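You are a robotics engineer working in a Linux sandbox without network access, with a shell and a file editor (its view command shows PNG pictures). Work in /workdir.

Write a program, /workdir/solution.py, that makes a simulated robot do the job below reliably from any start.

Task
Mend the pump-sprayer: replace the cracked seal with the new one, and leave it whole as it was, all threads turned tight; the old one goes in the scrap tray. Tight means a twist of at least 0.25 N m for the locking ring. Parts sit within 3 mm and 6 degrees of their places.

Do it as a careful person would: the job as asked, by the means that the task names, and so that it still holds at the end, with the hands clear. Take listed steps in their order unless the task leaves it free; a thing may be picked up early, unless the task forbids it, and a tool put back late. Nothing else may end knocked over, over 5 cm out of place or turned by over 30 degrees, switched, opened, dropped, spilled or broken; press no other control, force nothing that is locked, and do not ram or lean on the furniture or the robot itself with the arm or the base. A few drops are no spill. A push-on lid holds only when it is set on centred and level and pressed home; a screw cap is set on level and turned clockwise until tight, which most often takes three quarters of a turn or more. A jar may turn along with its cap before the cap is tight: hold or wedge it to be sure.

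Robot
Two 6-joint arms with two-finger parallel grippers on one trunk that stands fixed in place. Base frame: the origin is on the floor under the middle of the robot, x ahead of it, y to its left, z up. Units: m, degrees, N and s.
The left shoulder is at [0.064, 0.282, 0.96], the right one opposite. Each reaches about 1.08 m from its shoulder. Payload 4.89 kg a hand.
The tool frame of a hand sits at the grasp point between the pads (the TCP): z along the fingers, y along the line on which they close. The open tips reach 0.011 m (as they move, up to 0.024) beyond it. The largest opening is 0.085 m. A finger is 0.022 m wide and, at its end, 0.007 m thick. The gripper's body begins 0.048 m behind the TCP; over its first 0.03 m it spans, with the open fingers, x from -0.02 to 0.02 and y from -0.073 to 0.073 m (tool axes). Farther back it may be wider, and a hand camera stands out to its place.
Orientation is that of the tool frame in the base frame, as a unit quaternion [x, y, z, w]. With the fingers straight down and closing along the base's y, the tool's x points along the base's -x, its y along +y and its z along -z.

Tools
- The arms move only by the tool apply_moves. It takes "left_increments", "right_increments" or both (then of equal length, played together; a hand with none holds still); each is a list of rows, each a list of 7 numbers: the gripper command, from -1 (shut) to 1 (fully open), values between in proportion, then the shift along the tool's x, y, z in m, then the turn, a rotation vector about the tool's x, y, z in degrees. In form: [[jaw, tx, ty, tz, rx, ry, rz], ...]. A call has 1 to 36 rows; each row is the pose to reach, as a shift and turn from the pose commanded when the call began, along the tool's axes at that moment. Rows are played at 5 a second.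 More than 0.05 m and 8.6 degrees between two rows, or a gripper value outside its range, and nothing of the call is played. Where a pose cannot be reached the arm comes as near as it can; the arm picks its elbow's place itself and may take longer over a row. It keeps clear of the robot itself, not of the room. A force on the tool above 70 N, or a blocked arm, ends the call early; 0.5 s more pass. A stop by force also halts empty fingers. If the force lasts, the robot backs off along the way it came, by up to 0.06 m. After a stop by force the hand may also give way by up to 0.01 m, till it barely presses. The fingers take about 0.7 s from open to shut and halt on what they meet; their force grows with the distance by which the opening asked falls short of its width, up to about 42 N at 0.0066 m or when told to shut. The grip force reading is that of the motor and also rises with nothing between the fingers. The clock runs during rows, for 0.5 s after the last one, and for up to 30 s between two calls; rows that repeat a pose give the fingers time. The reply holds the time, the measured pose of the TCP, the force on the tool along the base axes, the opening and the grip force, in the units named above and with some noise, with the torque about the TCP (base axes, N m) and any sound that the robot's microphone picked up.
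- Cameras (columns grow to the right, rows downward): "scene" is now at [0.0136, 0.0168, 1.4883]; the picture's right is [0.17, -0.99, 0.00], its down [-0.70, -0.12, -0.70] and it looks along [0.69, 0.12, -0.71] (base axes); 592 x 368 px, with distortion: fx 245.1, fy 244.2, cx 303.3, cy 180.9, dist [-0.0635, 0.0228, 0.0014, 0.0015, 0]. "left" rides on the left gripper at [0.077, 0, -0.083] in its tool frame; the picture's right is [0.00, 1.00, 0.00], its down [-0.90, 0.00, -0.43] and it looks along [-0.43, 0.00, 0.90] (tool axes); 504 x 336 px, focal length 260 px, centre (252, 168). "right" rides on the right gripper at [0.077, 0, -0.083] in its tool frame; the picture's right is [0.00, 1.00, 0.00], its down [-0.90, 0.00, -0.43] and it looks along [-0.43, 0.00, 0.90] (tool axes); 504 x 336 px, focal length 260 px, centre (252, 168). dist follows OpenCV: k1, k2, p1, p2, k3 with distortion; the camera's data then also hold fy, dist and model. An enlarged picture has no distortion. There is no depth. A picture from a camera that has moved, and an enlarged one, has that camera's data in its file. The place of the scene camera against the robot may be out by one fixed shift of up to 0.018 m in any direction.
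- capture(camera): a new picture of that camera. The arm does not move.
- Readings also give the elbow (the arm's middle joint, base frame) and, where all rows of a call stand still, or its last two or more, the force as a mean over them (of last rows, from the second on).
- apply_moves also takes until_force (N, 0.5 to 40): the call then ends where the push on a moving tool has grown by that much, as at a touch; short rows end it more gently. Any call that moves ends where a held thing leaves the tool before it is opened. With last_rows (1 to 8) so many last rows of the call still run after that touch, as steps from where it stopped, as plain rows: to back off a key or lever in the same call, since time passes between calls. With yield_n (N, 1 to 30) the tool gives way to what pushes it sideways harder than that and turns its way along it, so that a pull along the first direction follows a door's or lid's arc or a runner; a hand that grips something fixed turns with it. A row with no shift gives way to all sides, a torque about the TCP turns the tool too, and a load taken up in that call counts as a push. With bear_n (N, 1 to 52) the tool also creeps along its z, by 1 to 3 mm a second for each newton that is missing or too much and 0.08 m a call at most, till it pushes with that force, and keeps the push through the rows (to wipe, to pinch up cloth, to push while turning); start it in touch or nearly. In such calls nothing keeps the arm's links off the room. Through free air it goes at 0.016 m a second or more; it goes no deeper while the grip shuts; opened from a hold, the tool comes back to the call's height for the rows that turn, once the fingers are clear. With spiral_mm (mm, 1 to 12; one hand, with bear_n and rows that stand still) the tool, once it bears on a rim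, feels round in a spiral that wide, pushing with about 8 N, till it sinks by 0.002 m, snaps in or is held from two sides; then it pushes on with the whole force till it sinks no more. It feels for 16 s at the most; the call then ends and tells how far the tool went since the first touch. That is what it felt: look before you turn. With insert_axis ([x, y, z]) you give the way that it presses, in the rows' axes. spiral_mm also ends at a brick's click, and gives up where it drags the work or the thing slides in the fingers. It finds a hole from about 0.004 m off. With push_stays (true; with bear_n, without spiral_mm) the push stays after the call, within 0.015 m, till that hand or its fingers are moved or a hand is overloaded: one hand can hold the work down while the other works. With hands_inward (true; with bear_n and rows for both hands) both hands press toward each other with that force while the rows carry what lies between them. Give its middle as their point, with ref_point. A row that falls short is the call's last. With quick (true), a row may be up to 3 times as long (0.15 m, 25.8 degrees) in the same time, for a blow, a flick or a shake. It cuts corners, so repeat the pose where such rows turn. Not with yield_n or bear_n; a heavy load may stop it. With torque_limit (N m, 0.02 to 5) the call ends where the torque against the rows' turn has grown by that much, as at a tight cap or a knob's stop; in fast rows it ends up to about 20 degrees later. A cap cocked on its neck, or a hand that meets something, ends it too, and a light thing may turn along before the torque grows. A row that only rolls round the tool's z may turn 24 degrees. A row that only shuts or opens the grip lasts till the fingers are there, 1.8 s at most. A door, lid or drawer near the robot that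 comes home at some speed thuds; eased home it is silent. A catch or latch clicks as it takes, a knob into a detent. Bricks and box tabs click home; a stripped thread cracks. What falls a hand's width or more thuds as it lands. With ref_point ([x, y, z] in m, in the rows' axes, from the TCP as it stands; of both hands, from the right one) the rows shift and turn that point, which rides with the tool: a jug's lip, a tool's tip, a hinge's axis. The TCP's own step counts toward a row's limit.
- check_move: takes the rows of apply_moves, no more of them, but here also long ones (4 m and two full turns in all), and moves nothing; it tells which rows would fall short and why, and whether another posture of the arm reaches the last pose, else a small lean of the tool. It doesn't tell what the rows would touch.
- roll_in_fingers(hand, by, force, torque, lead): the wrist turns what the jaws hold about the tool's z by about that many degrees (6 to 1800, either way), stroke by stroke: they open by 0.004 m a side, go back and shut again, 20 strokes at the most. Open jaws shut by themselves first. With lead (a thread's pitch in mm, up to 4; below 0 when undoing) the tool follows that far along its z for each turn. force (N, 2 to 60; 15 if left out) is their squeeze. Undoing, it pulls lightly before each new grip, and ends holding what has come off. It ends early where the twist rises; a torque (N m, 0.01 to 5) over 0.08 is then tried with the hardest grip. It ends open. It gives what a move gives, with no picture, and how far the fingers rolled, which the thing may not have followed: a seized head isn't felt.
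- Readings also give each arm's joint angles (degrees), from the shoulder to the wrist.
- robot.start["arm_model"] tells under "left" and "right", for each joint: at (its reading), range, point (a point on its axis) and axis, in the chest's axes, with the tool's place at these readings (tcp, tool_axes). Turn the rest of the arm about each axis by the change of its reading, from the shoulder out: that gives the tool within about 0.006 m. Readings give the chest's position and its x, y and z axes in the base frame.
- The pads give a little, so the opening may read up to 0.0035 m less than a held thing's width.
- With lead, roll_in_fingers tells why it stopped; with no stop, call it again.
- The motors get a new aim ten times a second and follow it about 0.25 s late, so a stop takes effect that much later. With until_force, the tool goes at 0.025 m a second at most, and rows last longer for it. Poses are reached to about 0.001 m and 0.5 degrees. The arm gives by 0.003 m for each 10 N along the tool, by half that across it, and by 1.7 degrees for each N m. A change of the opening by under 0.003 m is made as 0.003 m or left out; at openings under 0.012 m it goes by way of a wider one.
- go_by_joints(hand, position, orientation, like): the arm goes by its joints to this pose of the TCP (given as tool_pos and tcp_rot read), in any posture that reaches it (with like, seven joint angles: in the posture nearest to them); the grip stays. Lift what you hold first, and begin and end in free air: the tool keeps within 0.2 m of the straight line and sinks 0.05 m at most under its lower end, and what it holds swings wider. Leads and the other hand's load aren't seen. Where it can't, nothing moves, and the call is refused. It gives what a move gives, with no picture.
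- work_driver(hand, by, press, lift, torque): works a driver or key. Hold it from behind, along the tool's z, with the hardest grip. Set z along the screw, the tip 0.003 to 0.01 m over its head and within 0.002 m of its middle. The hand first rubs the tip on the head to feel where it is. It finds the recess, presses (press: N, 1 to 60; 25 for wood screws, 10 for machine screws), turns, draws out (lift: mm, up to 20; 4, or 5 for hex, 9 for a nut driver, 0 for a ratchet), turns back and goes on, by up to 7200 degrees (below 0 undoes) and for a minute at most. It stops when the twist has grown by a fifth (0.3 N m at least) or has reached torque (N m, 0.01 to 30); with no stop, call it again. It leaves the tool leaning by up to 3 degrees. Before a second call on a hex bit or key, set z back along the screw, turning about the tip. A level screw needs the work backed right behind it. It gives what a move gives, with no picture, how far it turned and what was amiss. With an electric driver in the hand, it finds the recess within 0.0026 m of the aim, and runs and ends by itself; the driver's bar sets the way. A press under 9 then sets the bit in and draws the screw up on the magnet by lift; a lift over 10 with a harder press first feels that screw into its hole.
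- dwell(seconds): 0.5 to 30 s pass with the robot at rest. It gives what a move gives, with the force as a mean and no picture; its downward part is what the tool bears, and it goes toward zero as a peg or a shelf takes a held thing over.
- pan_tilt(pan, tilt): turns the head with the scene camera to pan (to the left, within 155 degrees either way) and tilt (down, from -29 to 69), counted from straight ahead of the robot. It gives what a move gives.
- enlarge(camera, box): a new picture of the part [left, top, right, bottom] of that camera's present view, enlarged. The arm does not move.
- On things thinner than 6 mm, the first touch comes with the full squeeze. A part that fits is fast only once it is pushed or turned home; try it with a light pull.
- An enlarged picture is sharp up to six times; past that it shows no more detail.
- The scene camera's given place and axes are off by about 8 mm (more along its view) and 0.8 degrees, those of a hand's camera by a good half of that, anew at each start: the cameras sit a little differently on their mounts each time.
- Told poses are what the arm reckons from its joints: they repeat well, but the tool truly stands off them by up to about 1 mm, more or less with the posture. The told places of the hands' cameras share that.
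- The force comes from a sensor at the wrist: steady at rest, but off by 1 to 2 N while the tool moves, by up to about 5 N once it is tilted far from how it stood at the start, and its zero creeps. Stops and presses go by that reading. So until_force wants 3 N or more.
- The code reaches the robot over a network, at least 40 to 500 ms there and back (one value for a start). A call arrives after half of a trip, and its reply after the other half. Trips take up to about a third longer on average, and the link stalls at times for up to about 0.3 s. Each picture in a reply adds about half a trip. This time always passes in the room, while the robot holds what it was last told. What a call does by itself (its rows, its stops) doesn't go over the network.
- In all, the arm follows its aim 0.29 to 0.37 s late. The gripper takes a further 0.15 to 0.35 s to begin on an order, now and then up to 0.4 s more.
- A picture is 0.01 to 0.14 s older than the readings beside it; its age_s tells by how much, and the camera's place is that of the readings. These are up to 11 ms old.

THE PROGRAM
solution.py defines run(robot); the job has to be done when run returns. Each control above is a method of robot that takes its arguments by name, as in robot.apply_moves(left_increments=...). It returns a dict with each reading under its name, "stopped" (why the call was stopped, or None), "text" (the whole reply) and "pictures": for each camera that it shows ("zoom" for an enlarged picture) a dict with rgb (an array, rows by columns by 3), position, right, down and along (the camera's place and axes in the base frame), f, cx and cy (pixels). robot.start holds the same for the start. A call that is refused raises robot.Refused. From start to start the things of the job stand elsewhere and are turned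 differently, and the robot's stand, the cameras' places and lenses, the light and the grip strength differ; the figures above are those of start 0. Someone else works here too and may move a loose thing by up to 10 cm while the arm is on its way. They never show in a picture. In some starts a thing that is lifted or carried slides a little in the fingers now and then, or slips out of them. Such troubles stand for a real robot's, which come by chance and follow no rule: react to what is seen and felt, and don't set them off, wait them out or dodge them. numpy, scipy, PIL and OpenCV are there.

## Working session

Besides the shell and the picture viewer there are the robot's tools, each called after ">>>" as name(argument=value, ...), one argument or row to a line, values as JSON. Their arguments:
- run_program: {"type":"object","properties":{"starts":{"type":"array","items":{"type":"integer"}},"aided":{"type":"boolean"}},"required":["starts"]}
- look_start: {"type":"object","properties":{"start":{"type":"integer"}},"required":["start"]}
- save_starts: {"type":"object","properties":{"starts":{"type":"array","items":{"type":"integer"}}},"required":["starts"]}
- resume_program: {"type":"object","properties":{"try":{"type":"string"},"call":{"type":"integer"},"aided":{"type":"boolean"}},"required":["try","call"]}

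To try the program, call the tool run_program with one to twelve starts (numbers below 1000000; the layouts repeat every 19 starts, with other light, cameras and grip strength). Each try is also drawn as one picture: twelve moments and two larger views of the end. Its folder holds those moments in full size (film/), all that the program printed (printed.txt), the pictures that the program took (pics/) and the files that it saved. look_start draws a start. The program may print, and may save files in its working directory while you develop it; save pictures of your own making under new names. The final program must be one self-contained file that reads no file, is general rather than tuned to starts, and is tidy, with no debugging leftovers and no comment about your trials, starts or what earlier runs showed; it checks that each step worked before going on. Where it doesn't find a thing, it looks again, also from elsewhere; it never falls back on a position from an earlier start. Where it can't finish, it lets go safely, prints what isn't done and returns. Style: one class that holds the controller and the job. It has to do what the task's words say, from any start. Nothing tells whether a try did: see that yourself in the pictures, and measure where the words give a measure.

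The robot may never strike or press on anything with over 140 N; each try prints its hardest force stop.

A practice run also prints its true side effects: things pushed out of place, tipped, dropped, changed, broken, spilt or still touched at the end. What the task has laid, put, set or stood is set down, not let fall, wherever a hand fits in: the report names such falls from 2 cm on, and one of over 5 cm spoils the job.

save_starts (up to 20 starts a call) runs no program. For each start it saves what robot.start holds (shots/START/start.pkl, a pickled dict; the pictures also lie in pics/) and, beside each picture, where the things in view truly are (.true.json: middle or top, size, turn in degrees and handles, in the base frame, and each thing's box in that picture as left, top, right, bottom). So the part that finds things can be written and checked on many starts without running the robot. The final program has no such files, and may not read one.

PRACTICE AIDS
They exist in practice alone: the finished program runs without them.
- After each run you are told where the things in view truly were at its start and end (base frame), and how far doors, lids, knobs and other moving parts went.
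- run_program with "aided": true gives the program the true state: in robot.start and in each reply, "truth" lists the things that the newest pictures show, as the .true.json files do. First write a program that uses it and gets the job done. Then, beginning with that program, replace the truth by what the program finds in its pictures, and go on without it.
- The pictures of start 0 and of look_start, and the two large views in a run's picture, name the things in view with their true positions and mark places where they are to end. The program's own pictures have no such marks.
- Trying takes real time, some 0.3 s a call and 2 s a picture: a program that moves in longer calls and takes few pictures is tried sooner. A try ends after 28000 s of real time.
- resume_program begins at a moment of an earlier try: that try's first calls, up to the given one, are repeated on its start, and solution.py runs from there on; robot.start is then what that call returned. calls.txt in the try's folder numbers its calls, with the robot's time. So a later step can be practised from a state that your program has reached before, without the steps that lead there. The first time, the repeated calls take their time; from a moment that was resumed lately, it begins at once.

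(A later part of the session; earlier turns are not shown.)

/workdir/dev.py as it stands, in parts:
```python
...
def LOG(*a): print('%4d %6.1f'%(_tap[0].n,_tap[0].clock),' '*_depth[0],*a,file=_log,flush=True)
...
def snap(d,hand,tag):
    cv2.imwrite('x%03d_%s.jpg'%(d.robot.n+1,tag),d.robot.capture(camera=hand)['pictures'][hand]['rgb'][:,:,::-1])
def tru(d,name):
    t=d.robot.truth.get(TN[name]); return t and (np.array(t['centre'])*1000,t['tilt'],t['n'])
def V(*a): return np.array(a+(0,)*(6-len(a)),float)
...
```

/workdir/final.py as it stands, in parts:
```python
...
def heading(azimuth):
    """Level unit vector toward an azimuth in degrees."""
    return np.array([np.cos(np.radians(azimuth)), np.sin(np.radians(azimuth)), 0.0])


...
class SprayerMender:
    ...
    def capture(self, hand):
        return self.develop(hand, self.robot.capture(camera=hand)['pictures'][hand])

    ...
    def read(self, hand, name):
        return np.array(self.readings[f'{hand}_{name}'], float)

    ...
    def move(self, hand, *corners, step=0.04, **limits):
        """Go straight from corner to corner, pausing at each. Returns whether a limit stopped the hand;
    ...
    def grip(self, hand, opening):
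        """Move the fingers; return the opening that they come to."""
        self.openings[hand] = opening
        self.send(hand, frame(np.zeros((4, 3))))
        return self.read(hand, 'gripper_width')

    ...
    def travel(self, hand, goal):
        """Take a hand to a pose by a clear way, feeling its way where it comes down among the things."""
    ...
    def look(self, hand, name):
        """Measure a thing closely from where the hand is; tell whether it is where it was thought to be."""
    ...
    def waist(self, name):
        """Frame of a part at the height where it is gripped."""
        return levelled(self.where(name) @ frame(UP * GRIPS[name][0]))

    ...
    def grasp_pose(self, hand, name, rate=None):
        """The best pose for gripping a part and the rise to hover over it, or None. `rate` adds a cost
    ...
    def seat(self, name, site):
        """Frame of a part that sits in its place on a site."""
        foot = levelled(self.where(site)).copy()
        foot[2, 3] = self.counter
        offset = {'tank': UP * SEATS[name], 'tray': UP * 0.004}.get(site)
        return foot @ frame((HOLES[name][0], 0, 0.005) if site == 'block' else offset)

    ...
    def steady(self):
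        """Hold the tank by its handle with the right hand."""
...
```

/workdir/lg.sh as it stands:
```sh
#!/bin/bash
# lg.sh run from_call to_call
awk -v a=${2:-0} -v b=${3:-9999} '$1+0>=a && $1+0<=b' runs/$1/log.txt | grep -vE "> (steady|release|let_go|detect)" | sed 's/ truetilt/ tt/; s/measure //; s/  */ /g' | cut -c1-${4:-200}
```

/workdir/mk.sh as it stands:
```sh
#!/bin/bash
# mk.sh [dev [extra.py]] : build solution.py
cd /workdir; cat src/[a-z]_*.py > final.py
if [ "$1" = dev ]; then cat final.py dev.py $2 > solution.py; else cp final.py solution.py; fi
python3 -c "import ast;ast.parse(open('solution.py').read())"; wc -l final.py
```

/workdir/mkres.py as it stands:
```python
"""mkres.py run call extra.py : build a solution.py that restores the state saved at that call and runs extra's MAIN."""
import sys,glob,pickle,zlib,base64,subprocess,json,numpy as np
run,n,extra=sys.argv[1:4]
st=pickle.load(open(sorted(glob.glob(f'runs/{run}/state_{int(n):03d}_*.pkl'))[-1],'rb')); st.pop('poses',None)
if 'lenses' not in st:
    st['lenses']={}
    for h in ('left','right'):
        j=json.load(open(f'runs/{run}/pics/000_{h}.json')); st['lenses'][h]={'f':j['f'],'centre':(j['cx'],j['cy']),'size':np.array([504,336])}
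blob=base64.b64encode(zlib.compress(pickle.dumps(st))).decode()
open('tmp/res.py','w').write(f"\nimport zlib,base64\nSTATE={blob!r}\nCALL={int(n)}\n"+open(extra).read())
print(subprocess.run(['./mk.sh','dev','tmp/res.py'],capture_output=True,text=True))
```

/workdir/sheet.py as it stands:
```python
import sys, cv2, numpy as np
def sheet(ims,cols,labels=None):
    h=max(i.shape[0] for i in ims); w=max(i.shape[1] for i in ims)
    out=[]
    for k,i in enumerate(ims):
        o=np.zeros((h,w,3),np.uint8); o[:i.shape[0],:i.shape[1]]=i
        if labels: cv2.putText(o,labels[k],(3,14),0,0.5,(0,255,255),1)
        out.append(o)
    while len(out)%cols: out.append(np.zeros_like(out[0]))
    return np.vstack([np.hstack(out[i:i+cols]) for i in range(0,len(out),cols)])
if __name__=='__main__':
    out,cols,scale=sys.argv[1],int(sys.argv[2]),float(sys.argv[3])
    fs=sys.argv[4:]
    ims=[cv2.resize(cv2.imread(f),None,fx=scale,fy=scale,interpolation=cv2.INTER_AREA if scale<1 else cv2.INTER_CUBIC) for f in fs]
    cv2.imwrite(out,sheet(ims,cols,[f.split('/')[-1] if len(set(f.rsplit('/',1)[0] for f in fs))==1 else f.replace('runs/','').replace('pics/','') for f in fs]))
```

```bash
cd /workdir && grep -n "new seal" runs/037_start240/log.txt | head -20 | cut -c1-200; ./lg.sh 037_start240 160 200 170 | head -60
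```

```text
29:  29   56.0   > detect new seal
30:  29   56.0    measure new seal on None: ok e0.88 c0.99 at [647.6 -75.5 910.1] lean 0.0 moved [-0.2  0.3  0.2] err [-0.4  0.5  0.1] truetilt 0  
43:  33  101.9   measure new seal on None: ok e0.89 c0.98 at [647.5 -75.5 910. ] lean 0.0 moved [-0.  -0.1 -0.1] err [-0.5  0.5 -0. ] truetilt 0  
193: 160  434.1  > transfer new seal tank
194: 160  434.1   > take new seal
195: 160  434.1    > grasp left new seal
198: 163  446.3     measure new seal on None: ok e0.99 c1.00 at [647.7 -75.7 909.3] lean 1.4 moved [ 0.2 -0.2 -0.6] err [-0.1  0.3 -0.7] truetilt 0  
200: 166  451.0     measure new seal on None: ok e0.94 c0.96 at [648.1 -75.5 908.6] lean 0.3 moved [ 0.4  0.3 -0.8] err [ 0.1  0.6 -1.4] truetilt 0  
204: 170  458.3    measure new seal on left: ok e0.94 c1.00 at [647.7 -75.3 938.4] lean 1.4 moved [-0.9 -0.4  1.6] err [-0.1 -0.3  0.4] truetilt 0 rel [ 0.8  0.2 30.9] w 30.3 N 8.9
205: 170  458.3   > set_down left new seal tank
222: 184  490.7    measure new seal on None: FAIL e0.00 c-1.00 at [ 687.1   13.3 1128.8] lean 0.9 moved [0. 0. 0.] err [1883.2  106.3 1113.8] truetilt 90  
223: 184  490.7    > detect new seal
224: 184  490.7     measure new seal on None: FAIL e0.00 c-1.00 at [440.   20.  909.7] lean 0.0 moved [0. 0. 0.] err [1636.   113.   894.7] truetilt 90  
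225: 184  490.7     measure new seal on None: FAIL e0.00 c-1.00 at [450.   60.  909.7] lean 0.0 moved [0. 0. 0.] err [1646.   153.   894.7] truetilt 90  
226: 184  490.7     measure new seal on None: FAIL e0.00 c-1.00 at [460.  100.  909.7] lean 0.0 moved [0. 0. 0.] err [1656.   193.   894.7] truetilt 90  
227: 184  490.7    > find new seal
230: 188  508.5     > detect new seal
231: 188  508.5      measure new seal on None: FAIL e0.00 c-1.00 at [530.  -10.  909.7] lean 0.0 moved [0. 0. 0.] err [1726.    83.   894.7] truetilt 90  
232: 188  508.5      measure new seal on None: FAIL e0.00 c-1.00 at [530.   40.  909.7] lean 0.0 moved [0. 0. 0.] err [1726.   133.   894.7] truetilt 90  
233: 188  508.5      measure new seal on None: FAIL e0.00 c-1.00 at [550.  -60.  909.7] lean 0.0 moved [0. 0. 0.] err [1746.    33.   894.7] truetilt 90  
 160 434.1 tray on None: ok e0.66 c0.85 at [524.4 33.6 909.7] lean 0.0 moved [ 0.6 -0.5 -0.7] err [0.4 0.6 0.2] tt 0 
 160 434.1 old seal on tray: ok e0.76 c0.84 at [525.7 34.3 911.1] lean 0.2 moved [ 1.3 0.9 -2.5] err [ 0.7 0.3 -2.9] tt 0 rel [-0.3 -1.5 1.4] 
 160 434.1 > transfer new seal tank
 160 434.1 > take new seal
 160 434.1 > grasp left new seal
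 160 434.1 travel left [647.5 -75.5 985. 189.7 0. 0. ]
 162 446.3 guarded left free short [-0.6 0.1 -0.1] z 984.9 F [-0.6 0.1 -0.5]
 163 446.3 new seal on None: ok e0.99 c1.00 at [647.7 -75.7 909.3] lean 1.4 moved [ 0.2 -0.2 -0.6] err [-0.1 0.3 -0.7] tt 0 
 165 451.0 guarded left free short [-0.1 -0.2 0.3] z 939.6 F [-0.7 0.9 0.3]
 166 451.0 new seal on None: ok e0.94 c0.96 at [648.1 -75.5 908.6] lean 0.3 moved [ 0.4 0.3 -0.8] err [ 0.1 0.6 -1.4] tt 0 
 168 455.6 grip left 0.028 -> 0.0303 N 8.9 F [-1.8 0. 4.7]
 168 455.6 lift [0.0, 0.0, 30.0]
 169 458.3 guarded left free short [ 0.5 0.5 -1.7] z 969.3 F [-1. -0.2 -0.2]
 170 458.3 new seal on left: ok e0.94 c1.00 at [647.7 -75.3 938.4] lean 1.4 moved [-0.9 -0.4 1.6] err [-0.1 -0.3 0.4] tt 0 rel [ 0.8 0.2 30.9] w 30.3 N 8.9
 170 458.3 > set_down left new seal tank
 170 458.3 travel left [ 723.6 97.7 1114.6 189. 1.7 -0.2]
 171 464.5 !! apply_moves ['heard: thud', 'stopped in row 27 (left hand): the held thing left the tool; the commanded pose is now the measured one']
 171 464.5 RAISE set_down RuntimeError('the left hand was stopped: stopped in row 27 (left hand): the held thing left the tool; the commanded pose is now the measured one
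 171 464.5 > review
 171 464.5 travel left [ 612.3 138.3 1269.7 153. 0. 0. ]
 172 469.7 !! apply_moves ['heard: thud, thud, thud']
 173 469.7 travel left [ 612.3 138.3 1269.7 78. 0. 0. ]
 175 473.2 travel left [ 541. 174.6 1269.7 123. -22. 0. ]
 177 475.9 travel left [ 434.1 229.2 1229.7 153. 20. 0. ]
 179 479.4 travel left [ 612.3 138.3 1269.7 228. 0. 0. ]
 181 483.8 travel left [ 541. 174.6 1269.7 263. -15. 0. ]
 183 486.3 travel left [ 360. 420. 1300. 180. 0. 0.]
 184 490.7 tank on None: ok e0.80 c0.92 at [699.4 93.7 909.6] lean 0.0 moved [ 0.4 -0.3 -0.4] err [ 0. 0.3 -0.4] tt 0 yawerr 1.4 p0.69 
 184 490.7 ring on None: ok e0.95 c0.93 at [579.5 140.2 909.4] lean 0.0 moved [-0.4 -0.2 0. ] err [ 0.5 0.2 -0.6] tt 0 
 184 490.7 block on None: ok e0.90 c0.97 at [567.8 257. 909.8] lean 0.0 moved [ 0.1 -0.1 0.6] err [-0.2 -0. -0.2] tt 0 
 184 490.7 tray on None: ok e0.91 c0.92 at [523.6 33.5 910.3] lean 0.0 moved [-0.8 -0. 0.5] err [-0.4 0.5 0.8] tt 0 
 184 490.7 new seal on None: FAIL e0.00 c-1.00 at [ 687.1 13.3 1128.8] lean 0.9 moved [0. 0. 0.] err [1883.2 106.3 1113.8] tt 90 
 184 490.7 new seal on None: FAIL e0.00 c-1.00 at [440. 20. 909.7] lean 0.0 moved [0. 0. 0.] err [1636. 113. 894.7] tt 90 
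 184 490.7 new seal on None: FAIL e0.00 c-1.00 at [450. 60. 909.7] lean 0.0 moved [0. 0. 0.] err [1646. 153. 894.7] tt 90 
 184 490.7 new seal on None: FAIL e0.00 c-1.00 at [460. 100. 909.7] lean 0.0 moved [0. 0. 0.] err [1656. 193. 894.7] tt 90 
 184 490.7 > find new seal
 184 490.7 travel left [ 580.2 82.6 1269.7 147. 0. 0. ]
 186 505.0 travel left [ 580.2 82.6 1269.7 72. 0. 0. ]
 188 508.5 new seal on None: FAIL e0.00 c-1.00 at [530. -10. 909.7] lean 0.0 moved [0. 0. 0.] err [1726. 83. 894.7] tt 90 
 188 508.5 new seal on None: FAIL e0.00 c-1.00 at [530. 40. 909.7] lean 0.0 moved [0. 0. 0.] err [1726. 133. 894.7] tt 90 
 188 508.5 new seal on None: FAIL e0.00 c-1.00 at [550. -60. 909.7] lean 0.0 moved [0. 0. 0.] err [1746. 33. 894.7] tt 90 
 188 508.5 travel left [ 513.1 126.2 1269.7 117. -22. 0. ]
 190 512.6 new seal on None: FAIL e0.00 c-1.00 at [480. -20. 909.7] lean 0.0 moved [0. 0. 0.] err [1676. 73. 894.7] tt 90 
 190 512.6 new seal on None: FAIL e0.00 c-1.00 at [480. 30. 909.7] lean 0.0 moved [0. 0. 0.] err [1676. 123. 894.7] tt 90 
 190 512.6 new seal on None: FAIL e0.00 c-1.00 at [490. 70. 909.7] lean 0.0 moved [0. 0. 0.] err [1686. 163. 894.7] tt 90 
 190 512.6 travel left [ 412.4 191.5 1229.7 147. 20. 0. ]
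 192 518.4 new seal on None: FAIL e0.00 c-1.00 at [430. 30. 909.7] lean 0.0 moved [0. 0. 0.] err [1626. 123. 894.7] tt 90 
 192 518.4 new seal on None: FAIL e0.00 c-1.00 at [440. 70. 909.7] lean 0.0 moved [0. 0. 0.] err [1636. 163. 894.7] tt 90 
 192 518.4 new seal on None: FAIL e0.00 c-1.00 at [450. 110. 909.7] lean 0.0 moved [0. 0. 0.] err [1646. 203. 894.7] tt 90 
 192 518.4 travel left [ 580.2 82.6 1269.7 222. 0. 0. ]
 194 525.6 new seal on None: FAIL e0.00 c-1.00 at [390. 70. 909.7] lean 0.0 moved [0. 0. 0.] err [1586. 163. 894.7] tt 90 
 194 525.6 new seal on None: FAIL e0.00 c-1.00 at [400. 110. 909.7] lean 0.0 moved [0. 0. 0.] err [1596. 203. 894.7] tt 90 
 194 525.6 new seal on None: FAIL e0.00 c-1.00 at [410. 150. 909.7] lean 0.0 moved [0. 0. 0.] err [1606. 243. 894.7] tt 90 
 194 525.6 travel left [ 513.1 126.2 1269.7 257. -15. 0. ]
 196 531.5 new seal on None: FAIL e0.00 c-1.00 at [ 790. -170. 909.7] lean 0.0 moved [0. 0. 0.] err [1986. -77. 894.7] tt 90 
 196 531.5 new seal on None: FAIL e0.00 c-1.00 at [ 790. -300. 909.7] lean 0.0 moved [0. 0. 0.] err [1986. -207. 894.7] tt 90 
 196 531.5 new seal on None: FAIL e0.00 c-1.00 at [780. 100. 909.7] lean 0.0 moved [0. 0. 0.] err [1976. 193. 894.7] tt 90 
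 196 531.5 travel left [ 360. 420. 1300. 180. 0. 0.]
 197 539.2 travel right [ 570.1 -67.6 1269.7 214.6 0. 0. ]
 199 543.2 travel right [ 570.1 -67.6 1269.7 139.6 0. 0. ]
```

```bash
cd /workdir && for r in 038 039 040; do echo == $r; tail -22 runs/${r}_start240/solution.py | sed -n '/^def MAIN(d):$/,$p' | cut -c1-200; grep -E "rel|!!|grip" runs/${r}_start240/log.txt | tr -s ' ' | cut -c1-150 | head -60; done
```

```text
== 038
 167 453.4 grip left 0.028 -> 0.0303 N 9.7 F [-0.8 0.5 3. ]
 168 454.9 grip left 0.028 -> 0.0303 N 9.4 F [-1. 0.5 3.4]
 170 456.9 held rel z -23.9 (array([647., -76., 929.]), 1, 170) 0.0303 9.3
 174 467.6 shake 0.012 None rel z -24.6 tilt 1 w 30.3 N 8.9
 178 478.4 shake 0.025 None rel z -24.3 tilt 1 w 30.0 N 9.1
 182 489.3 shake 0.045 None rel z -23.7 tilt 1 w 30.0 N 8.7
 184 493.3 grip left 0.062 -> 0.0615 N 0.1 F [-2.1 0.7 0.7]
 190 502.6 grip left 0.04 -> 0.0408 N 1.4 F [-1.5 0.2 0.5]
 191 504.1 grip left 0.04 -> 0.0405 N 1.3 F [-1.7 0. 0. ]
 193 506.1 held rel z -36.5 (array([648., -75., 917.]), 0, 193) 0.0396 0.1
 195 509.7 shake 0.012 LOST ax0 rel z -36.8 tilt 0 w 39.6 N 0.1
 196 511.8 grip left 0.062 -> 0.0615 N 0.0 F [-1.2 0.3 0. ]
 202 521.0 grip left 0.036 -> 0.0369 N 3.0 F [-1. -0.3 3.1]
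 203 522.6 grip left 0.036 -> 0.0369 N 3.1 F [-0.6 0. 3.1]
 205 524.5 held rel z -23.0 (array([648., -75., 930.]), 1, 205) 0.0369 2.3
 209 535.3 shake 0.012 None rel z -23.3 tilt 1 w 36.9 N 2.4
 213 546.1 shake 0.025 None rel z -22.3 tilt 1 w 36.9 N 2.8
 217 556.9 shake 0.045 None rel z -22.2 tilt 1 w 36.9 N 2.6
 219 560.9 grip left 0.062 -> 0.0621 N 0.0 F [-0.5 -0.3 0.2]
 225 571.0 grip left 0.032 -> 0.0333 N 5.3 F [-1.4 0.9 2.3]
 226 572.5 grip left 0.032 -> 0.0333 N 5.2 F [-1.3 0.9 2. ]
 228 574.5 held rel z -23.3 (array([648., -75., 930.]), 1, 228) 0.0333 5.3
 232 585.3 shake 0.012 None rel z -23.5 tilt 1 w 33.3 N 5.8
 236 596.1 shake 0.025 None rel z -23.7 tilt 1 w 33.3 N 5.0
 238 602.5 !! apply_moves ['stopped in row 11 (left hand): the held thing left the tool; the commanded pose is now the measured one']
 239 602.5 shake 0.045 LOST ax1 stopped in row 11 (left hand): the held thing left the tool; rel z -36.3 tilt 0 w 30.9 N 0.0
 240 604.8 grip left 0.062 -> 0.0621 N 0.0 F [-0.5 0.7 0.1]
 249 615.9 grip left 0.02 -> 0.0252 N 21.5 F [-1.1 0.4 3.8]
 250 617.4 grip left 0.02 -> 0.0252 N 21.7 F [-1.2 0.4 3.6]
 252 619.4 held rel z -24.5 (array([651., -93., 928.]), 1, 252) 0.0252 22.2
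 256 630.1 shake 0.012 None rel z -24.8 tilt 1 w 25.2 N 22.2
 260 640.9 shake 0.025 None rel z -24.6 tilt 1 w 25.2 N 21.8
 262 646.7 !! apply_moves ['stopped in row 8 (left hand): the held thing left the tool; the commanded pose is now the measured one']
 263 646.7 shake 0.045 LOST ax1 stopped in row 8 (left hand): the held thing left the tool; rel z -35.9 tilt 0 w 20.1 N 0.2
 264 648.7 grip left 0.062 -> 0.0621 N 0.0 F [-0.8 -0.3 0.3]
 273 660.5 grip left 0.028 -> 0.0303 N 8.7 F [-1.5 0. 2.3]
 274 662.1 grip left 0.028 -> 0.0303 N 8.3 F [-1.5 0. 2.6]
 276 664.0 held rel z -18.6 (array([647., -69., 930.]), 0, 276) 0.0303 8.7
 280 674.8 shake 0.012 None rel z -18.8 tilt 0 w 30.3 N 8.8
 284 685.6 shake 0.025 None rel z -19.1 tilt 0 w 30.3 N 8.3
 288 696.4 shake 0.045 None rel z -19.2 tilt 1 w 30.3 N 8.5
 290 700.4 grip left 0.062 -> 0.0621 N 0.0 F [-0.2 0. 0.2]
 296 709.5 grip left 0.036 -> 0.0372 N 2.5 F [-1. 0.5 2.2]
 297 711.0 grip left 0.036 -> 0.0372 N 2.9 F [-0.9 0.6 2.3]
 299 713.0 held rel z -17.3 (array([647., -69., 931.]), 0, 299) 0.0372 2.5
 303 723.8 shake 0.012 None rel z -17.4 tilt 0 w 37.2 N 2.6
 307 734.6 shake 0.025 None rel z -17.8 tilt 0 w 37.2 N 2.3
 311 745.4 shake 0.045 None rel z -18.6 tilt 0 w 37.2 N 2.8
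 313 749.6 grip left 0.062 -> 0.0624 N 0.2 F [-0.7 0.2 0.6]
 319 758.8 grip left 0 -> 0.0249 N 24.4 F [-1.2 0. -0.1]
 320 760.4 grip left 0 -> 0.0249 N 23.3 F [-1.4 0.4 -0.1]
 322 762.4 held rel z -19.1 (array([643., -69., 931.]), 0, 322) 0.0249 24.0
 326 773.1 shake 0.012 None rel z -19.2 tilt 0 w 24.9 N 24.6
 330 783.9 shake 0.025 None rel z -18.6 tilt 0 w 24.9 N 24.5
 334 794.7 shake 0.045 None rel z -16.2 tilt 0 w 24.9 N 24.4
 336 798.9 grip left 0.062 -> 0.0621 N 0.0 F [-1.4 0. 0. ]
 340 804.2 grip left 0.026 -> 0.0261 N 0.0 F [-0.6 -0.1 -0.2]
 343 810.1 grip left 0 -> 0.012 N 25.7 F [-0.8 -0.9 0.3]
 344 811.6 grip left 0 -> 0.012 N 26.4 F [-0.6 -0.8 0.7]
 346 813.6 held rel z -24.0 (array([644., -71., 931.]), 0, 346) 0.012 25.9
== 039
def MAIN(d):
    h='left'; name='new seal'
    GRIPS[name]=GRIP
    d.take(name); p=d.pose(h)
    top=V(p[0],p[1],1.16,p[3]); far=V(.7236,.0977,1.16,p[3])
    for k in range(4):
        for g in (top,far,top,p):
            d.move(h,g); d.robot.capture(camera=h); t=tru(d,name)
            LOG('rel',t[0]-d.pose(h)[:3]*1000,t[1],'w %.1f N %.1f'%(d.read(h,'gripper_width')*1000,d.read(h,'finger_force')))
 169 455.5 grip left 0.028 -> 0.0303 N 9.2 F [-1.5 0. 2.5]
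 171 458.3 measure new seal on left: ok e0.98 c1.00 at [646.5 -74.9 938.9] lean 1.4 moved [-1.4 0.7 1.6] err [-0.4 0.2 -0.1] truetilt 0 rel [ 2.1 0.2 
 173 462.9 rel [ -1.3 -0.2 -23.4] 0 w 30.0 N 9.1
 175 467.3 rel [ -1.8 -0.6 -24. ] 0 w 30.0 N 9.3
 177 471.8 rel [ -1.6 0. -24. ] 0 w 30.0 N 9.4
 179 476.2 rel [ -1.4 0.4 -23.3] 0 w 30.0 N 9.3
 181 480.7 rel [ -1.2 0.3 -23. ] 0 w 30.0 N 8.5
 183 485.2 rel [ -1. -0.1 -23.4] 0 w 30.0 N 9.2
 185 489.6 rel [ -1.1 0. -23.6] 0 w 30.0 N 8.7
 187 494.1 rel [ -1.8 -0.1 -23.2] 0 w 30.0 N 9.4
 189 498.6 rel [ -1.2 0.2 -23.7] 0 w 30.0 N 9.3
 191 503.0 rel [ -0.8 0.5 -23.7] 0 w 30.0 N 9.7
 193 507.5 rel [ -1.7 0. -23.5] 0 w 30.0 N 8.6
 195 512.0 rel [ -1.3 -0.1 -23.3] 0 w 30.0 N 8.8
 197 516.4 rel [ -1.4 -0.2 -26.7] 1 w 30.0 N 9.1
 198 520.4 !! apply_moves ['heard: thud', 'stopped in row 17 (left hand): the held thing left the tool; the commanded pose is now the measured one']
== 040
def MAIN(d):
    h='left'; name='new seal'
    GRIPS[name]=GRIP
    d.take(name); p=d.pose(h)
    top=V(p[0],p[1],1.16,p[3]); far=V(.7236,.0977,1.16,p[3])
    for k in range(4):
        for g in (top,far,top,p):
            d.move(h,g); d.robot.capture(camera=h); t=tru(d,name)
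            LOG('rel',t[0]-d.pose(h)[:3]*1000,t[1],'w %.1f N %.1f'%(d.read(h,'gripper_width')*1000,d.read(h,'finger_force')))
 169 456.4 grip left 0.0 -> 0.0249 N 25.7 F [-1.2 -0.4 3.1]
 171 459.1 measure new seal on left: ok e0.97 c1.00 at [647.3 -74.9 938.3] lean 0.9 moved [-0.9 0.6 0.9] err [ 0.4 0.2 -0.7] truetilt 0 rel [ 0.8 0.3 
 173 463.7 rel [ -0.3 0.4 -16.8] 1 w 24.9 N 25.1
 175 468.2 rel [ -0.3 0.1 -17.4] 1 w 24.9 N 25.0
 177 472.6 rel [ -0.2 -0.2 -17.1] 1 w 24.3 N 25.3
 179 477.1 rel [ -0.1 0.4 -16.5] 1 w 24.3 N 25.2
 181 481.6 rel [ -0.5 0.4 -17.1] 0 w 24.3 N 24.9
 183 486.0 rel [ -0.9 0.3 -17.1] 0 w 24.3 N 24.9
 185 490.5 rel [ -0.6 -0.2 -16.6] 1 w 24.3 N 25.1
 187 494.9 rel [ -0.3 0.5 -17.5] 0 w 24.3 N 24.9
 189 499.4 rel [ -0.4 0.4 -16.7] 0 w 24.3 N 24.6
 191 503.9 rel [ -1. 0.1 -16.5] 0 w 24.3 N 24.5
 193 508.3 rel [ -0.7 0.8 -16.7] 1 w 24.3 N 24.6
 195 512.8 rel [ -0.3 0.3 -16.7] 0 w 24.3 N 24.9
 197 517.2 rel [ -0.2 0.5 -16.5] 0 w 24.3 N 25.0
 199 521.7 rel [ 0. 0.3 -17. ] 0 w 24.3 N 24.9
 201 526.2 rel [ -0.1 0. -17.4] 0 w 24.3 N 25.3
 203 530.6 rel [ -0.4 0.3 -16.8] 0 w 24.3 N 25.1
```

```bash
cd /workdir && ls runs/038_start240 | tr '\n' ' '; ls runs/037_start237/*seal*
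```

```text
calls.txt film film.png log.txt m164_newseal.jpg m187_newseal.jpg m199_newseal.jpg m222_newseal.jpg m243_newseal_FAIL.jpg m244_newseal.jpg m246_newseal.jpg m267_newseal_FAIL.jpg m268_newseal.jpg m270_newseal.jpg m293_newseal.jpg m316_newseal.jpg m339_newseal.jpg m363_newseal_FAIL.jpg m364_newseal_FAIL.jpg m368_newseal_FAIL.jpg m370_newseal_FAIL.jpg m372_newseal_FAIL.jpg m374_newseal_FAIL.jpg m376_newseal_FAIL.jpg m381_newseal_FAIL.jpg m383_newseal_FAIL.jpg m385_newseal_FAIL.jpg m387_newseal_FAIL.jpg m389_newseal_FAIL.jpg pics printed.txt solution.py x170_held.jpg x193_held.jpg x205_held.jpg x228_held.jpg x252_held.jpg x276_held.jpg x299_held.jpg x322_held.jpg x346_held.jpg runs/037_start237/m029_newseal.jpg
runs/037_start237/m033_newseal.jpg
runs/037_start237/m126_oldseal.jpg
runs/037_start237/m129_oldseal.jpg
runs/037_start237/m142_oldseal.jpg
runs/037_start237/m145_oldseal.jpg
runs/037_start237/m149_oldseal.jpg
runs/037_start237/m157_oldseal.jpg
runs/037_start237/m162_oldseal.jpg
runs/037_start237/m164_newseal.jpg
runs/037_start237/m167_newseal.jpg
runs/037_start237/m171_newseal.jpg
runs/037_start237/m174_newseal.jpg
runs/037_start237/m179_newseal.jpg
runs/037_start237/m185_newseal.jpg
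```

```bash
cd /workdir && python3 - <<'E'
import cv2,numpy as np,glob
fs=sorted(glob.glob('runs/038_start240/x*_held.jpg'))
ims=[]
for f in fs:
    im=cv2.imread(f)[140:320,150:354]; im=cv2.resize(im,None,fx=2.2,fy=2.2,interpolation=cv2.INTER_CUBIC)
    cv2.putText(im,f[-13:],(5,20),0,.6,(0,255,255),1); ims.append(im)
cv2.imwrite('tmp/s.png',np.vstack([np.hstack(ims[i:i+3]) for i in (0,3,6)]))
E
```

```text
(no output)
```

View /workdir/tmp/s.png

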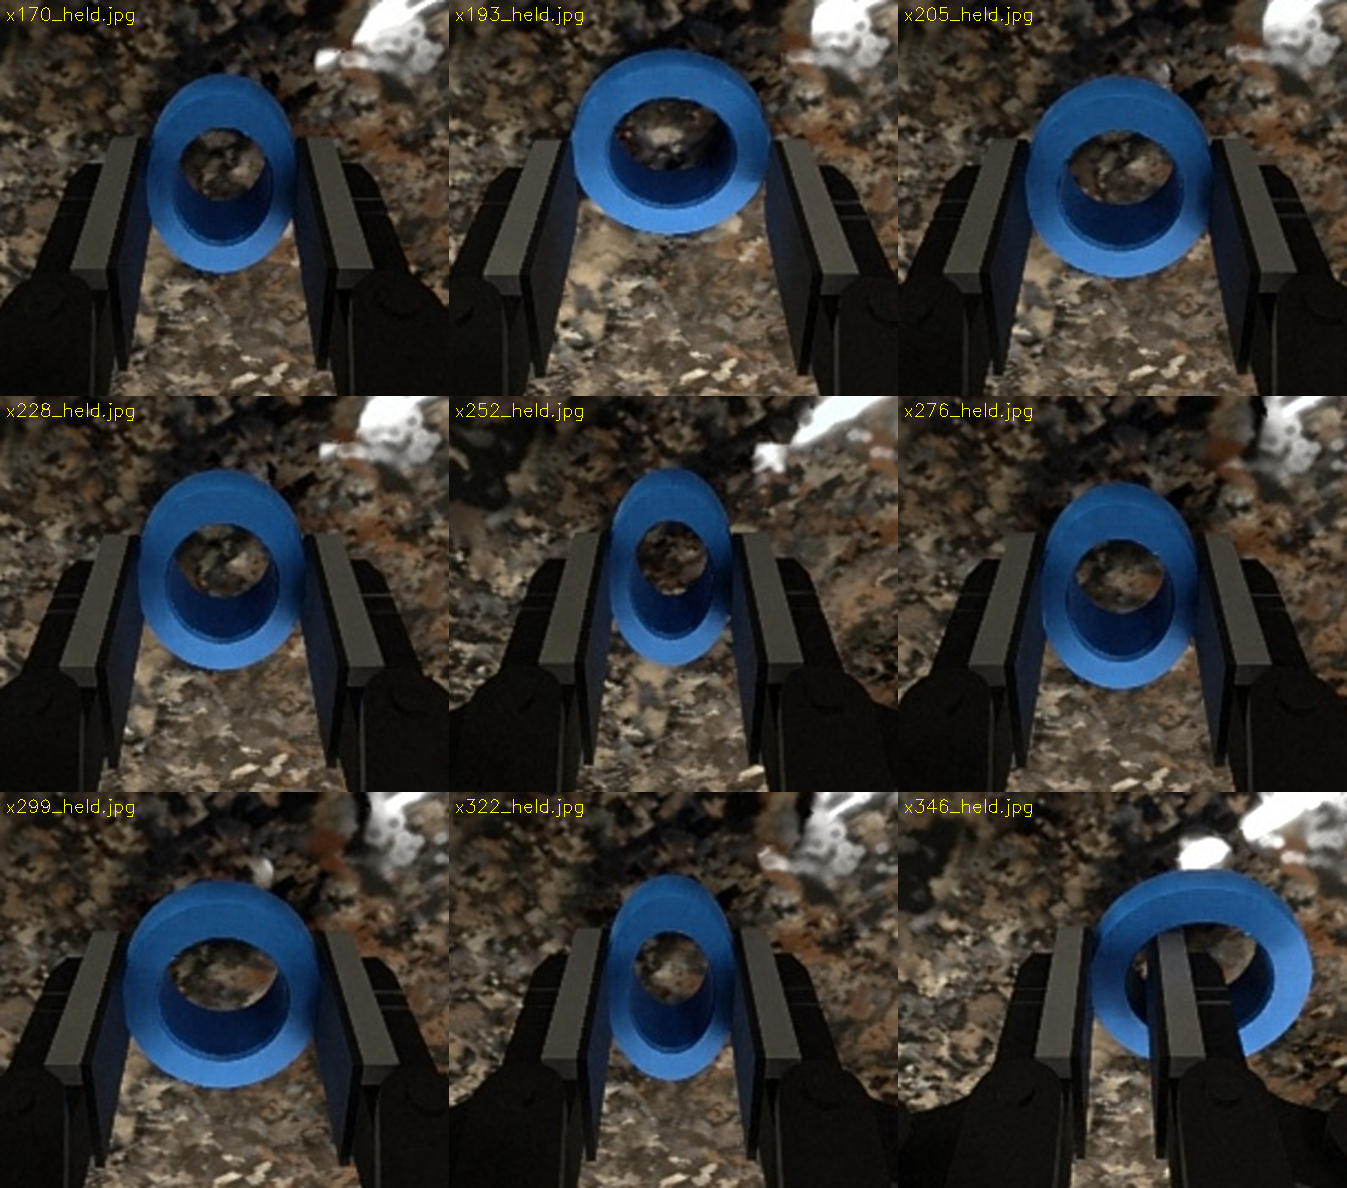

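```bash
cd /workdir && cat > tmp/x11.py <<'E'
def MAIN(d):
    h='left'; name='old seal'
    d.steady(); d.openings[h]=.062
    pose,rise=d.grasp_pose(h,name); d.travel(h,pose+rise); d.look(h,name)
    d.grip(h,.026)
    c=d.waist(name)[:3,3]; az=pose[3]; top=d.seat(name,'tank')[2,3]+.014
    def rel(tag):
        d.robot.capture(camera=h); t=tru(d,name); k=tru(d,'tank')
        LOG('rel',tag,t[0]-d.pose(h)[:3]*1000,t[1],'w %.1f N %.1f'%(d.read(h,'gripper_width')*1000,d.read(h,'finger_force')),'F',d.read(h,'contact_force'),d.read('right','contact_force'),k[0])
    for ov in (.007,.009,.012):
        LOG('overlap',ov)
        p=V(c[0],c[1],top-ov+.0235,az); p[:3]+=heading(az+90)*.016
        d.move(h,p+V(0,0,.03)); d.move(h,p,step=.004,until_force=6); snap(d,h,'in'); d.look(h,name); rel('in')
        d.grip(h,0); rel('shut')
        for z in (.002,.004,.007,.012):
            d.move(h,p+V(0,0,z),step=.002,until_force=25); rel('up %g'%z)
        d.move(h,p+V(0,0,.03),step=.004); snap(d,h,'up'); rel('up')
        hi=p+V(0,0,.03)
        for k in range(2):
            d.move(h,hi+V(.03,0,0),hi+V(-.015,0,0),hi,hi+V(0,.03,0),hi+V(0,-.015,0),hi,hi+V(0,0,.045),hi,step=.046); rel('shake')
        d.move(h,p-V(0,0,.003),step=.003,until_force=6); rel('down'); d.grip(h,.026); rel('open'); d.move(h,p+V(0,0,.03),step=.004); rel('out'); snap(d,h,'out')
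E
python3 mkres.py 037_start240 138 tmp/x11.py; sed -n '/def measure_held/,/def detect/p' src/d_survey.py; sed -n '/def measure(/,/def measure_held/p' src/d_survey.py
```

```text
CompletedProcess(args=['./mk.sh', 'dev', 'tmp/res.py'], returncode=0, stdout='1466 final.py\n', stderr='')
    def measure_held(self, name, view):
        """Find how a part lies in the fingers, where it may have slid; tell whether that worked."""
        hand, offset = self.places[name]
        squash, across = np.eye(4), offset[1, :3]
        if name.endswith('seal'):
            squash[:3, :3] -= np.outer(across, across) * (1 - view['opening'] / 0.045)
        best = (0.5, offset)
        for slide, turn in ((0, 0), *itertools.product((-0.006, 0, 0.006), (-14, 0, 14))):
            grip = frame(UP * GRIPS[name][1])
            self.places[name] = (hand, grip @ frame(UP * slide, (0, turn, 0)) @ np.linalg.inv(grip) @ offset @ squash)
            edges = self.fit(name, [view], (0.003, 0.0007, 0.003, 1, 5, 1), self.where(hand) @ grip)
            if edges > best[0] and self.coloured_share(name, [view]) > 0.5:
                best = (edges, self.places[name][1] @ np.linalg.inv(squash))
            if best[0] > 0.78:
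                break
        self.places[name] = (hand, best[1])
        return best[0] > 0.5

    def detect(self, name, views, spots):
    def measure(self, name, views, spread=(0.003, 0.003, 0.001, 0, 0, 3), least=0.5):
        """Fit a standing thing's model to the views and tell whether the thing is really there. If it
        isn't, the model stays as it was."""
        parent, offset = self.places[name]
        start, outcomes = levelled(offset).copy(), []
        if name in CLOSE_UP:
            start[2, 3] = self.counter
        for yaw in (0, 180) if self.group(name) == ['block'] else (0,):
            self.places[name] = (parent, start @ frame((0, 0, 0), UP * yaw))
            outcomes.append((self.fit(name, views, spread), self.places[name]))
        edges, self.places[name] = max(outcomes, key=lambda outcome: outcome[0])
        if (edges > least and self.coloured_share(name, views) > 0.55
                and (name != 'tank' or self.coloured_share(name, views, 'plain white') > 0.35)):
            return True
        self.places[name] = (parent, offset)
        return False

    def measure_held(self, name, view):
```

>>> resume_program(
  try="037_start240",
  call=138,
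  aided=true,
)

```text
start 240: the program ran to its end; ended at 499 s after 92 calls; force stops 0; side effects: ps tank is still touched; picture: runs/042_start240/film.png
truly, at the start (base frame, m): pump sprayer tank middle [0.776, -0.062, 0.985], turned -97.0 degrees; new seal middle [0.648, -0.076, 0.917], turned 110.0 degrees; pump barrel middle [0.777, -0.059, 1.036], turned -96.0 degrees; pump plunger middle [0.777, -0.059, 1.069], turned -97.0 degrees; locking ring middle [0.777, -0.059, 1.061], turned -97.0 degrees; scrap top [0.524, 0.033, 0.914], turned -48.0 degrees; parts block middle [0.568, 0.257, 0.935], turned -45.0 degrees; scrap tray middle [0.524, 0.033, 0.922], turned -48.0 degrees
truly, at the end (base frame, m): pump sprayer tank middle [0.699, 0.091, 0.985], turned -80.0 degrees; new seal middle [0.648, -0.076, 0.917], turned 110.0 degrees; pump barrel middle [0.589, 0.277, 0.967], turned -46.0 degrees; pump plunger middle [0.548, 0.237, 0.964], turned -76.0 degrees; locking ring middle [0.579, 0.14, 0.925], turned -105.0 degrees; cracked seal middle [0.699, 0.095, 1.061], turned -81.0 degrees; scrap top [0.524, 0.033, 0.914], turned -48.0 degrees; scrap tray middle [0.524, 0.033, 0.922], turned -48.0 degrees; leaflet middle [0.828, 0.266, 1.043], turned -44.0 degrees; parts block middle [0.568, 0.257, 0.935], turned -45.0 degrees
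```

```bash
cd /workdir && ./lg.sh 042_start240 140 900 190 | grep -v guarded; python3 sheet.py tmp/s.png 3 1 runs/042_start240/x*.jpg
```

```text
 142 388.3 tank on None: ok e0.67 c0.87 at [699.1 94.1 909.9] lean 0.0 moved [-0.2 0.2 0.3] err [-0.4 0.6 -0.1] tt 0 yawerr -0.2 p0.74 
 142 388.3 old seal on tank: ok e0.85 c0.91 at [ 700.1 94.8 1051.7] lean 0.6 moved [ 0.6 0.5 -2.1] err [ 1.2 0.9 -2.3] tt 0 rel [ -0.6 1.1 141.8] 
 143 391.4 grip left 0.026 -> 0.0264 N 0.0 F [-1.3 0.2 0. ]
 143 391.4 overlap 0.007
 147 395.5 tank on None: ok e0.68 c0.86 at [699.1 94.1 911.1] lean 0.0 moved [ 0. -0. 1.2] err [-0.3 0.6 1.1] tt 0 yawerr -0.2 p0.75 
 147 395.5 old seal on tank: ok e0.84 c0.89 at [ 699.9 95. 1052.3] lean 0.4 moved [-0.3 0.2 -0.6] err [ 0.9 0.9 -1.7] tt 0 rel [ -0.8 0.9 141.2] 
 148 395.5 rel in [ -7.6 13.8 -23.3] 0 w 26.4 N 0.0 F [-1.1 -0.5 0.2] [-3.2 2.5 1.6] [700. 90. 985.]
 149 398.3 grip left 0 -> 0.0117 N 25.8 F [-1.2 -0.4 0.4]
 150 398.3 rel shut [ -6.5 14.8 -23.3] 0 w 11.7 N 25.8 F [-1.2 -0.4 0.4] [-2.6 2.8 1.4] [700. 90. 985.]
 152 399.8 rel up 0.002 [ -6.8 14.7 -23.6] 0 w 11.7 N 25.8 F [-1. 0.3 0.3] [-3. 2.8 1.2] [700. 90. 985.]
 154 401.3 rel up 0.004 [ -6.6 15. -22.8] 0 w 11.7 N 26.1 F [-1.5 -0.2 0. ] [-2.5 3.2 1.2] [700. 90. 985.]
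 156 402.9 rel up 0.007 [ -6.6 15. -23.1] 0 w 11.7 N 25.8 F [-1.4 -0.1 -0.2] [-2.9 2.8 1.3] [700. 90. 985.]
 158 404.8 rel up 0.012 [ -6.5 15. -23.1] 0 w 11.7 N 26.1 F [-0.7 0.5 -0.4] [-3.4 2.3 1.5] [700. 90. 985.]
 161 407.1 rel up [ -6.4 14.7 -23.8] 0 w 11.7 N 25.9 F [-0.7 -0.2 -0.4] [-3.1 3.2 0.8] [700. 90. 985.]
 163 412.8 rel shake [ -6.5 14.7 -23.3] 0 w 11.7 N 25.6 F [-0.9 0. 0.5] [-3.1 2.2 1.3] [700. 90. 985.]
 165 418.5 rel shake [ -6.8 14.9 -23. ] 0 w 11.7 N 25.8 F [-0.7 0.7 -0.3] [-3.5 2.1 1.4] [700. 90. 985.]
 167 421.8 rel down [ -6.7 15.1 -23.3] 0 w 11.7 N 25.3 F [-0.5 0.5 1. ] [-3.4 2.1 1.9] [700. 90. 985.]
 168 424.0 grip left 0.026 -> 0.0261 N 0.1 F [-0.6 -0.2 0.8]
 169 424.0 rel open [ -7.7 15.1 -23.2] 0 w 26.1 N 0.1 F [-0.6 -0.2 0.8] [-2.4 3. 1. ] [700. 90. 985.]
 171 426.9 rel out [ -7.3 15.3 -53.1] 0 w 26.1 N 0.1 F [-0.9 0. -0.4] [-3.3 2.8 1.2] [700. 90. 985.]
 172 426.9 overlap 0.009
 176 431.2 tank on None: ok e0.69 c0.87 at [698.6 94.3 911.7] lean 0.0 moved [-0.5 0.2 0.7] err [-0.8 0.8 1.7] tt 0 yawerr -1.2 p0.74 
 176 431.2 old seal on tank: ok e0.84 c0.89 at [ 699.3 95.4 1053. ] lean 0.3 moved [-0.1 0.2 0. ] err [ 0.3 0.4 -1. ] tt 0 rel [ -1. 0.8 141.3] 
 177 431.2 rel in [ -7.5 14.2 -21.3] 0 w 26.1 N 0.0 F [-0.5 0. 0.2] [-2.4 3.6 1. ] [700. 90. 985.]
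 178 433.9 grip left 0 -> 0.0117 N 26.2 F [-0.3 0. 3.5]
 179 433.9 rel shut [ -6.6 14.6 -21.7] 1 w 11.7 N 26.2 F [-0.3 0. 3.5] [-3.2 3. 1. ] [700. 91. 985.]
 181 435.4 rel up 0.002 [ -6.5 14.6 -21.6] 1 w 11.7 N 26.1 F [-0.3 0.5 2.6] [-3.7 2.6 1.1] [700. 91. 985.]
 183 437.0 rel up 0.004 [ -6.6 14.6 -21.5] 1 w 11.7 N 25.5 F [-1.1 0.7 -0.1] [-3.1 3.1 0.9] [700. 91. 985.]
 185 438.7 rel up 0.007 [ -6.4 14.9 -21.6] 0 w 11.7 N 25.8 F [-1. -0.2 0.1] [-3.2 2.8 1.5] [700. 91. 985.]
 187 440.5 rel up 0.012 [ -6.4 14.8 -21.6] 1 w 11.7 N 25.9 F [-0.8 -0.5 -0.4] [-2.8 3.1 1.1] [700. 91. 985.]
 190 442.8 rel up [ -6. 15. -21.3] 1 w 11.7 N 25.6 F [-0.5 0.2 -0.4] [-2.2 3.3 0.9] [700. 91. 985.]
 192 448.6 rel shake [ -7. 14.5 -21.1] 1 w 11.7 N 25.4 F [-0.9 0.4 -0.2] [-3.6 1.8 1.7] [700. 90. 985.]
 194 454.2 rel shake [ -6.3 14.6 -21.7] 1 w 11.7 N 26.1 F [-1. 0.2 0.3] [-3.2 3.2 1. ] [699. 90. 985.]
 196 457.6 rel down [ -6.3 15.2 -21.5] 1 w 11.7 N 26.1 F [-0.6 -0.8 1.1] [-2.8 3.5 1.2] [699. 91. 985.]
 197 459.9 grip left 0.026 -> 0.0264 N 0.1 F [-0.4 0.2 -0.3]
 198 459.9 rel open [ -7.3 14.8 -22.3] 0 w 26.4 N 0.1 F [-0.4 0.2 -0.3] [-3.5 2.7 1.3] [700. 91. 985.]
 200 462.7 rel out [ -7.8 14.8 -51.5] 0 w 26.1 N 0.1 F [-1. 0.9 0.2] [-3.3 2.8 1. ] [700. 91. 985.]
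 201 462.7 overlap 0.012
 205 467.1 tank on None: ok e0.71 c0.87 at [698.5 94.4 911.6] lean 0.0 moved [-0.1 0.1 -0.1] err [-0.9 -0. 1.6] tt 0 yawerr -1.2 p0.73 
 205 467.1 old seal on tank: ok e0.81 c0.89 at [ 699.4 95.5 1052.9] lean 0.2 moved [0.2 0. 0. ] err [ 0.4 0.5 -1.1] tt 0 rel [ -0.9 1. 141.3] 
 206 467.1 rel in [ -7.7 14.5 -17.7] 0 w 26.1 N 0.1 F [-0.8 0.3 0.3] [-3.2 2.8 1.3] [700. 91. 985.]
 207 469.9 grip left 0 -> 0.012 N 25.6 F [ 0. -2.8 0.6]
 208 469.9 rel shut [ -6.4 14.5 -18. ] 0 w 12.0 N 25.6 F [ 0. -2.8 0.6] [-4.1 3.8 1.8] [700. 91. 985.]
 210 471.6 rel up 0.002 [ -6.6 14.3 -18.1] 0 w 12.0 N 26.0 F [ 0. -3. -3.7] [-4.4 4.6 2.6] [700. 91. 985.]
 212 473.5 rel up 0.004 [ -6.7 14.1 -17.8] 1 w 11.7 N 25.3 F [-0.4 -3.7 -7. ] [-3.5 6.4 4.3] [700. 91. 987.]
 214 475.3 rel up 0.007 [ -6.2 14.3 -17.9] 0 w 11.7 N 25.2 F [-0.8 -0.2 -0.4] [-2.9 4.1 1.1] [700. 91. 985.]
 216 476.8 rel up 0.012 [ -6.1 14.3 -17.9] 0 w 11.7 N 25.7 F [-0.6 0. 0.3] [-2.9 3.9 0.9] [700. 91. 985.]
 219 479.1 rel up [ -6.7 13.9 -17.9] 0 w 11.7 N 25.9 F [-1.2 0.4 -0.4] [-2.7 3.7 1.2] [700. 91. 985.]
 221 484.8 rel shake [ -6.5 14.7 -17.4] 0 w 11.7 N 26.1 F [-1. -0.1 0.8] [-3.3 2.6 1.2] [699. 91. 985.]
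 223 490.5 rel shake [ -6.3 14.7 -18.1] 1 w 11.7 N 26.0 F [-1.4 0.7 0.3] [-3.5 1.8 1. ] [699. 91. 985.]
 225 493.6 rel down [ -6.5 13.8 -18.3] 1 w 11.7 N 25.9 F [-1.2 0. 1.1] [-3.8 1.9 0.9] [699. 91. 985.]
 226 495.6 grip left 0.026 -> 0.0261 N 0.0 F [-1.2 0.1 0.5]
 227 495.6 rel open [ -7.5 14.8 -22.3] 0 w 26.1 N 0.0 F [-1.2 0.1 0.5] [-2.7 2.8 0.4] [699. 91. 985.]
 229 498.3 rel out [ -7.3 15.1 -48.1] 0 w 26.1 N 0.0 F [-0.8 0.8 0.6] [-2.7 3.1 0.5] [699. 91. 985.]
 230 498.3 END cpu 3 mem 131
```

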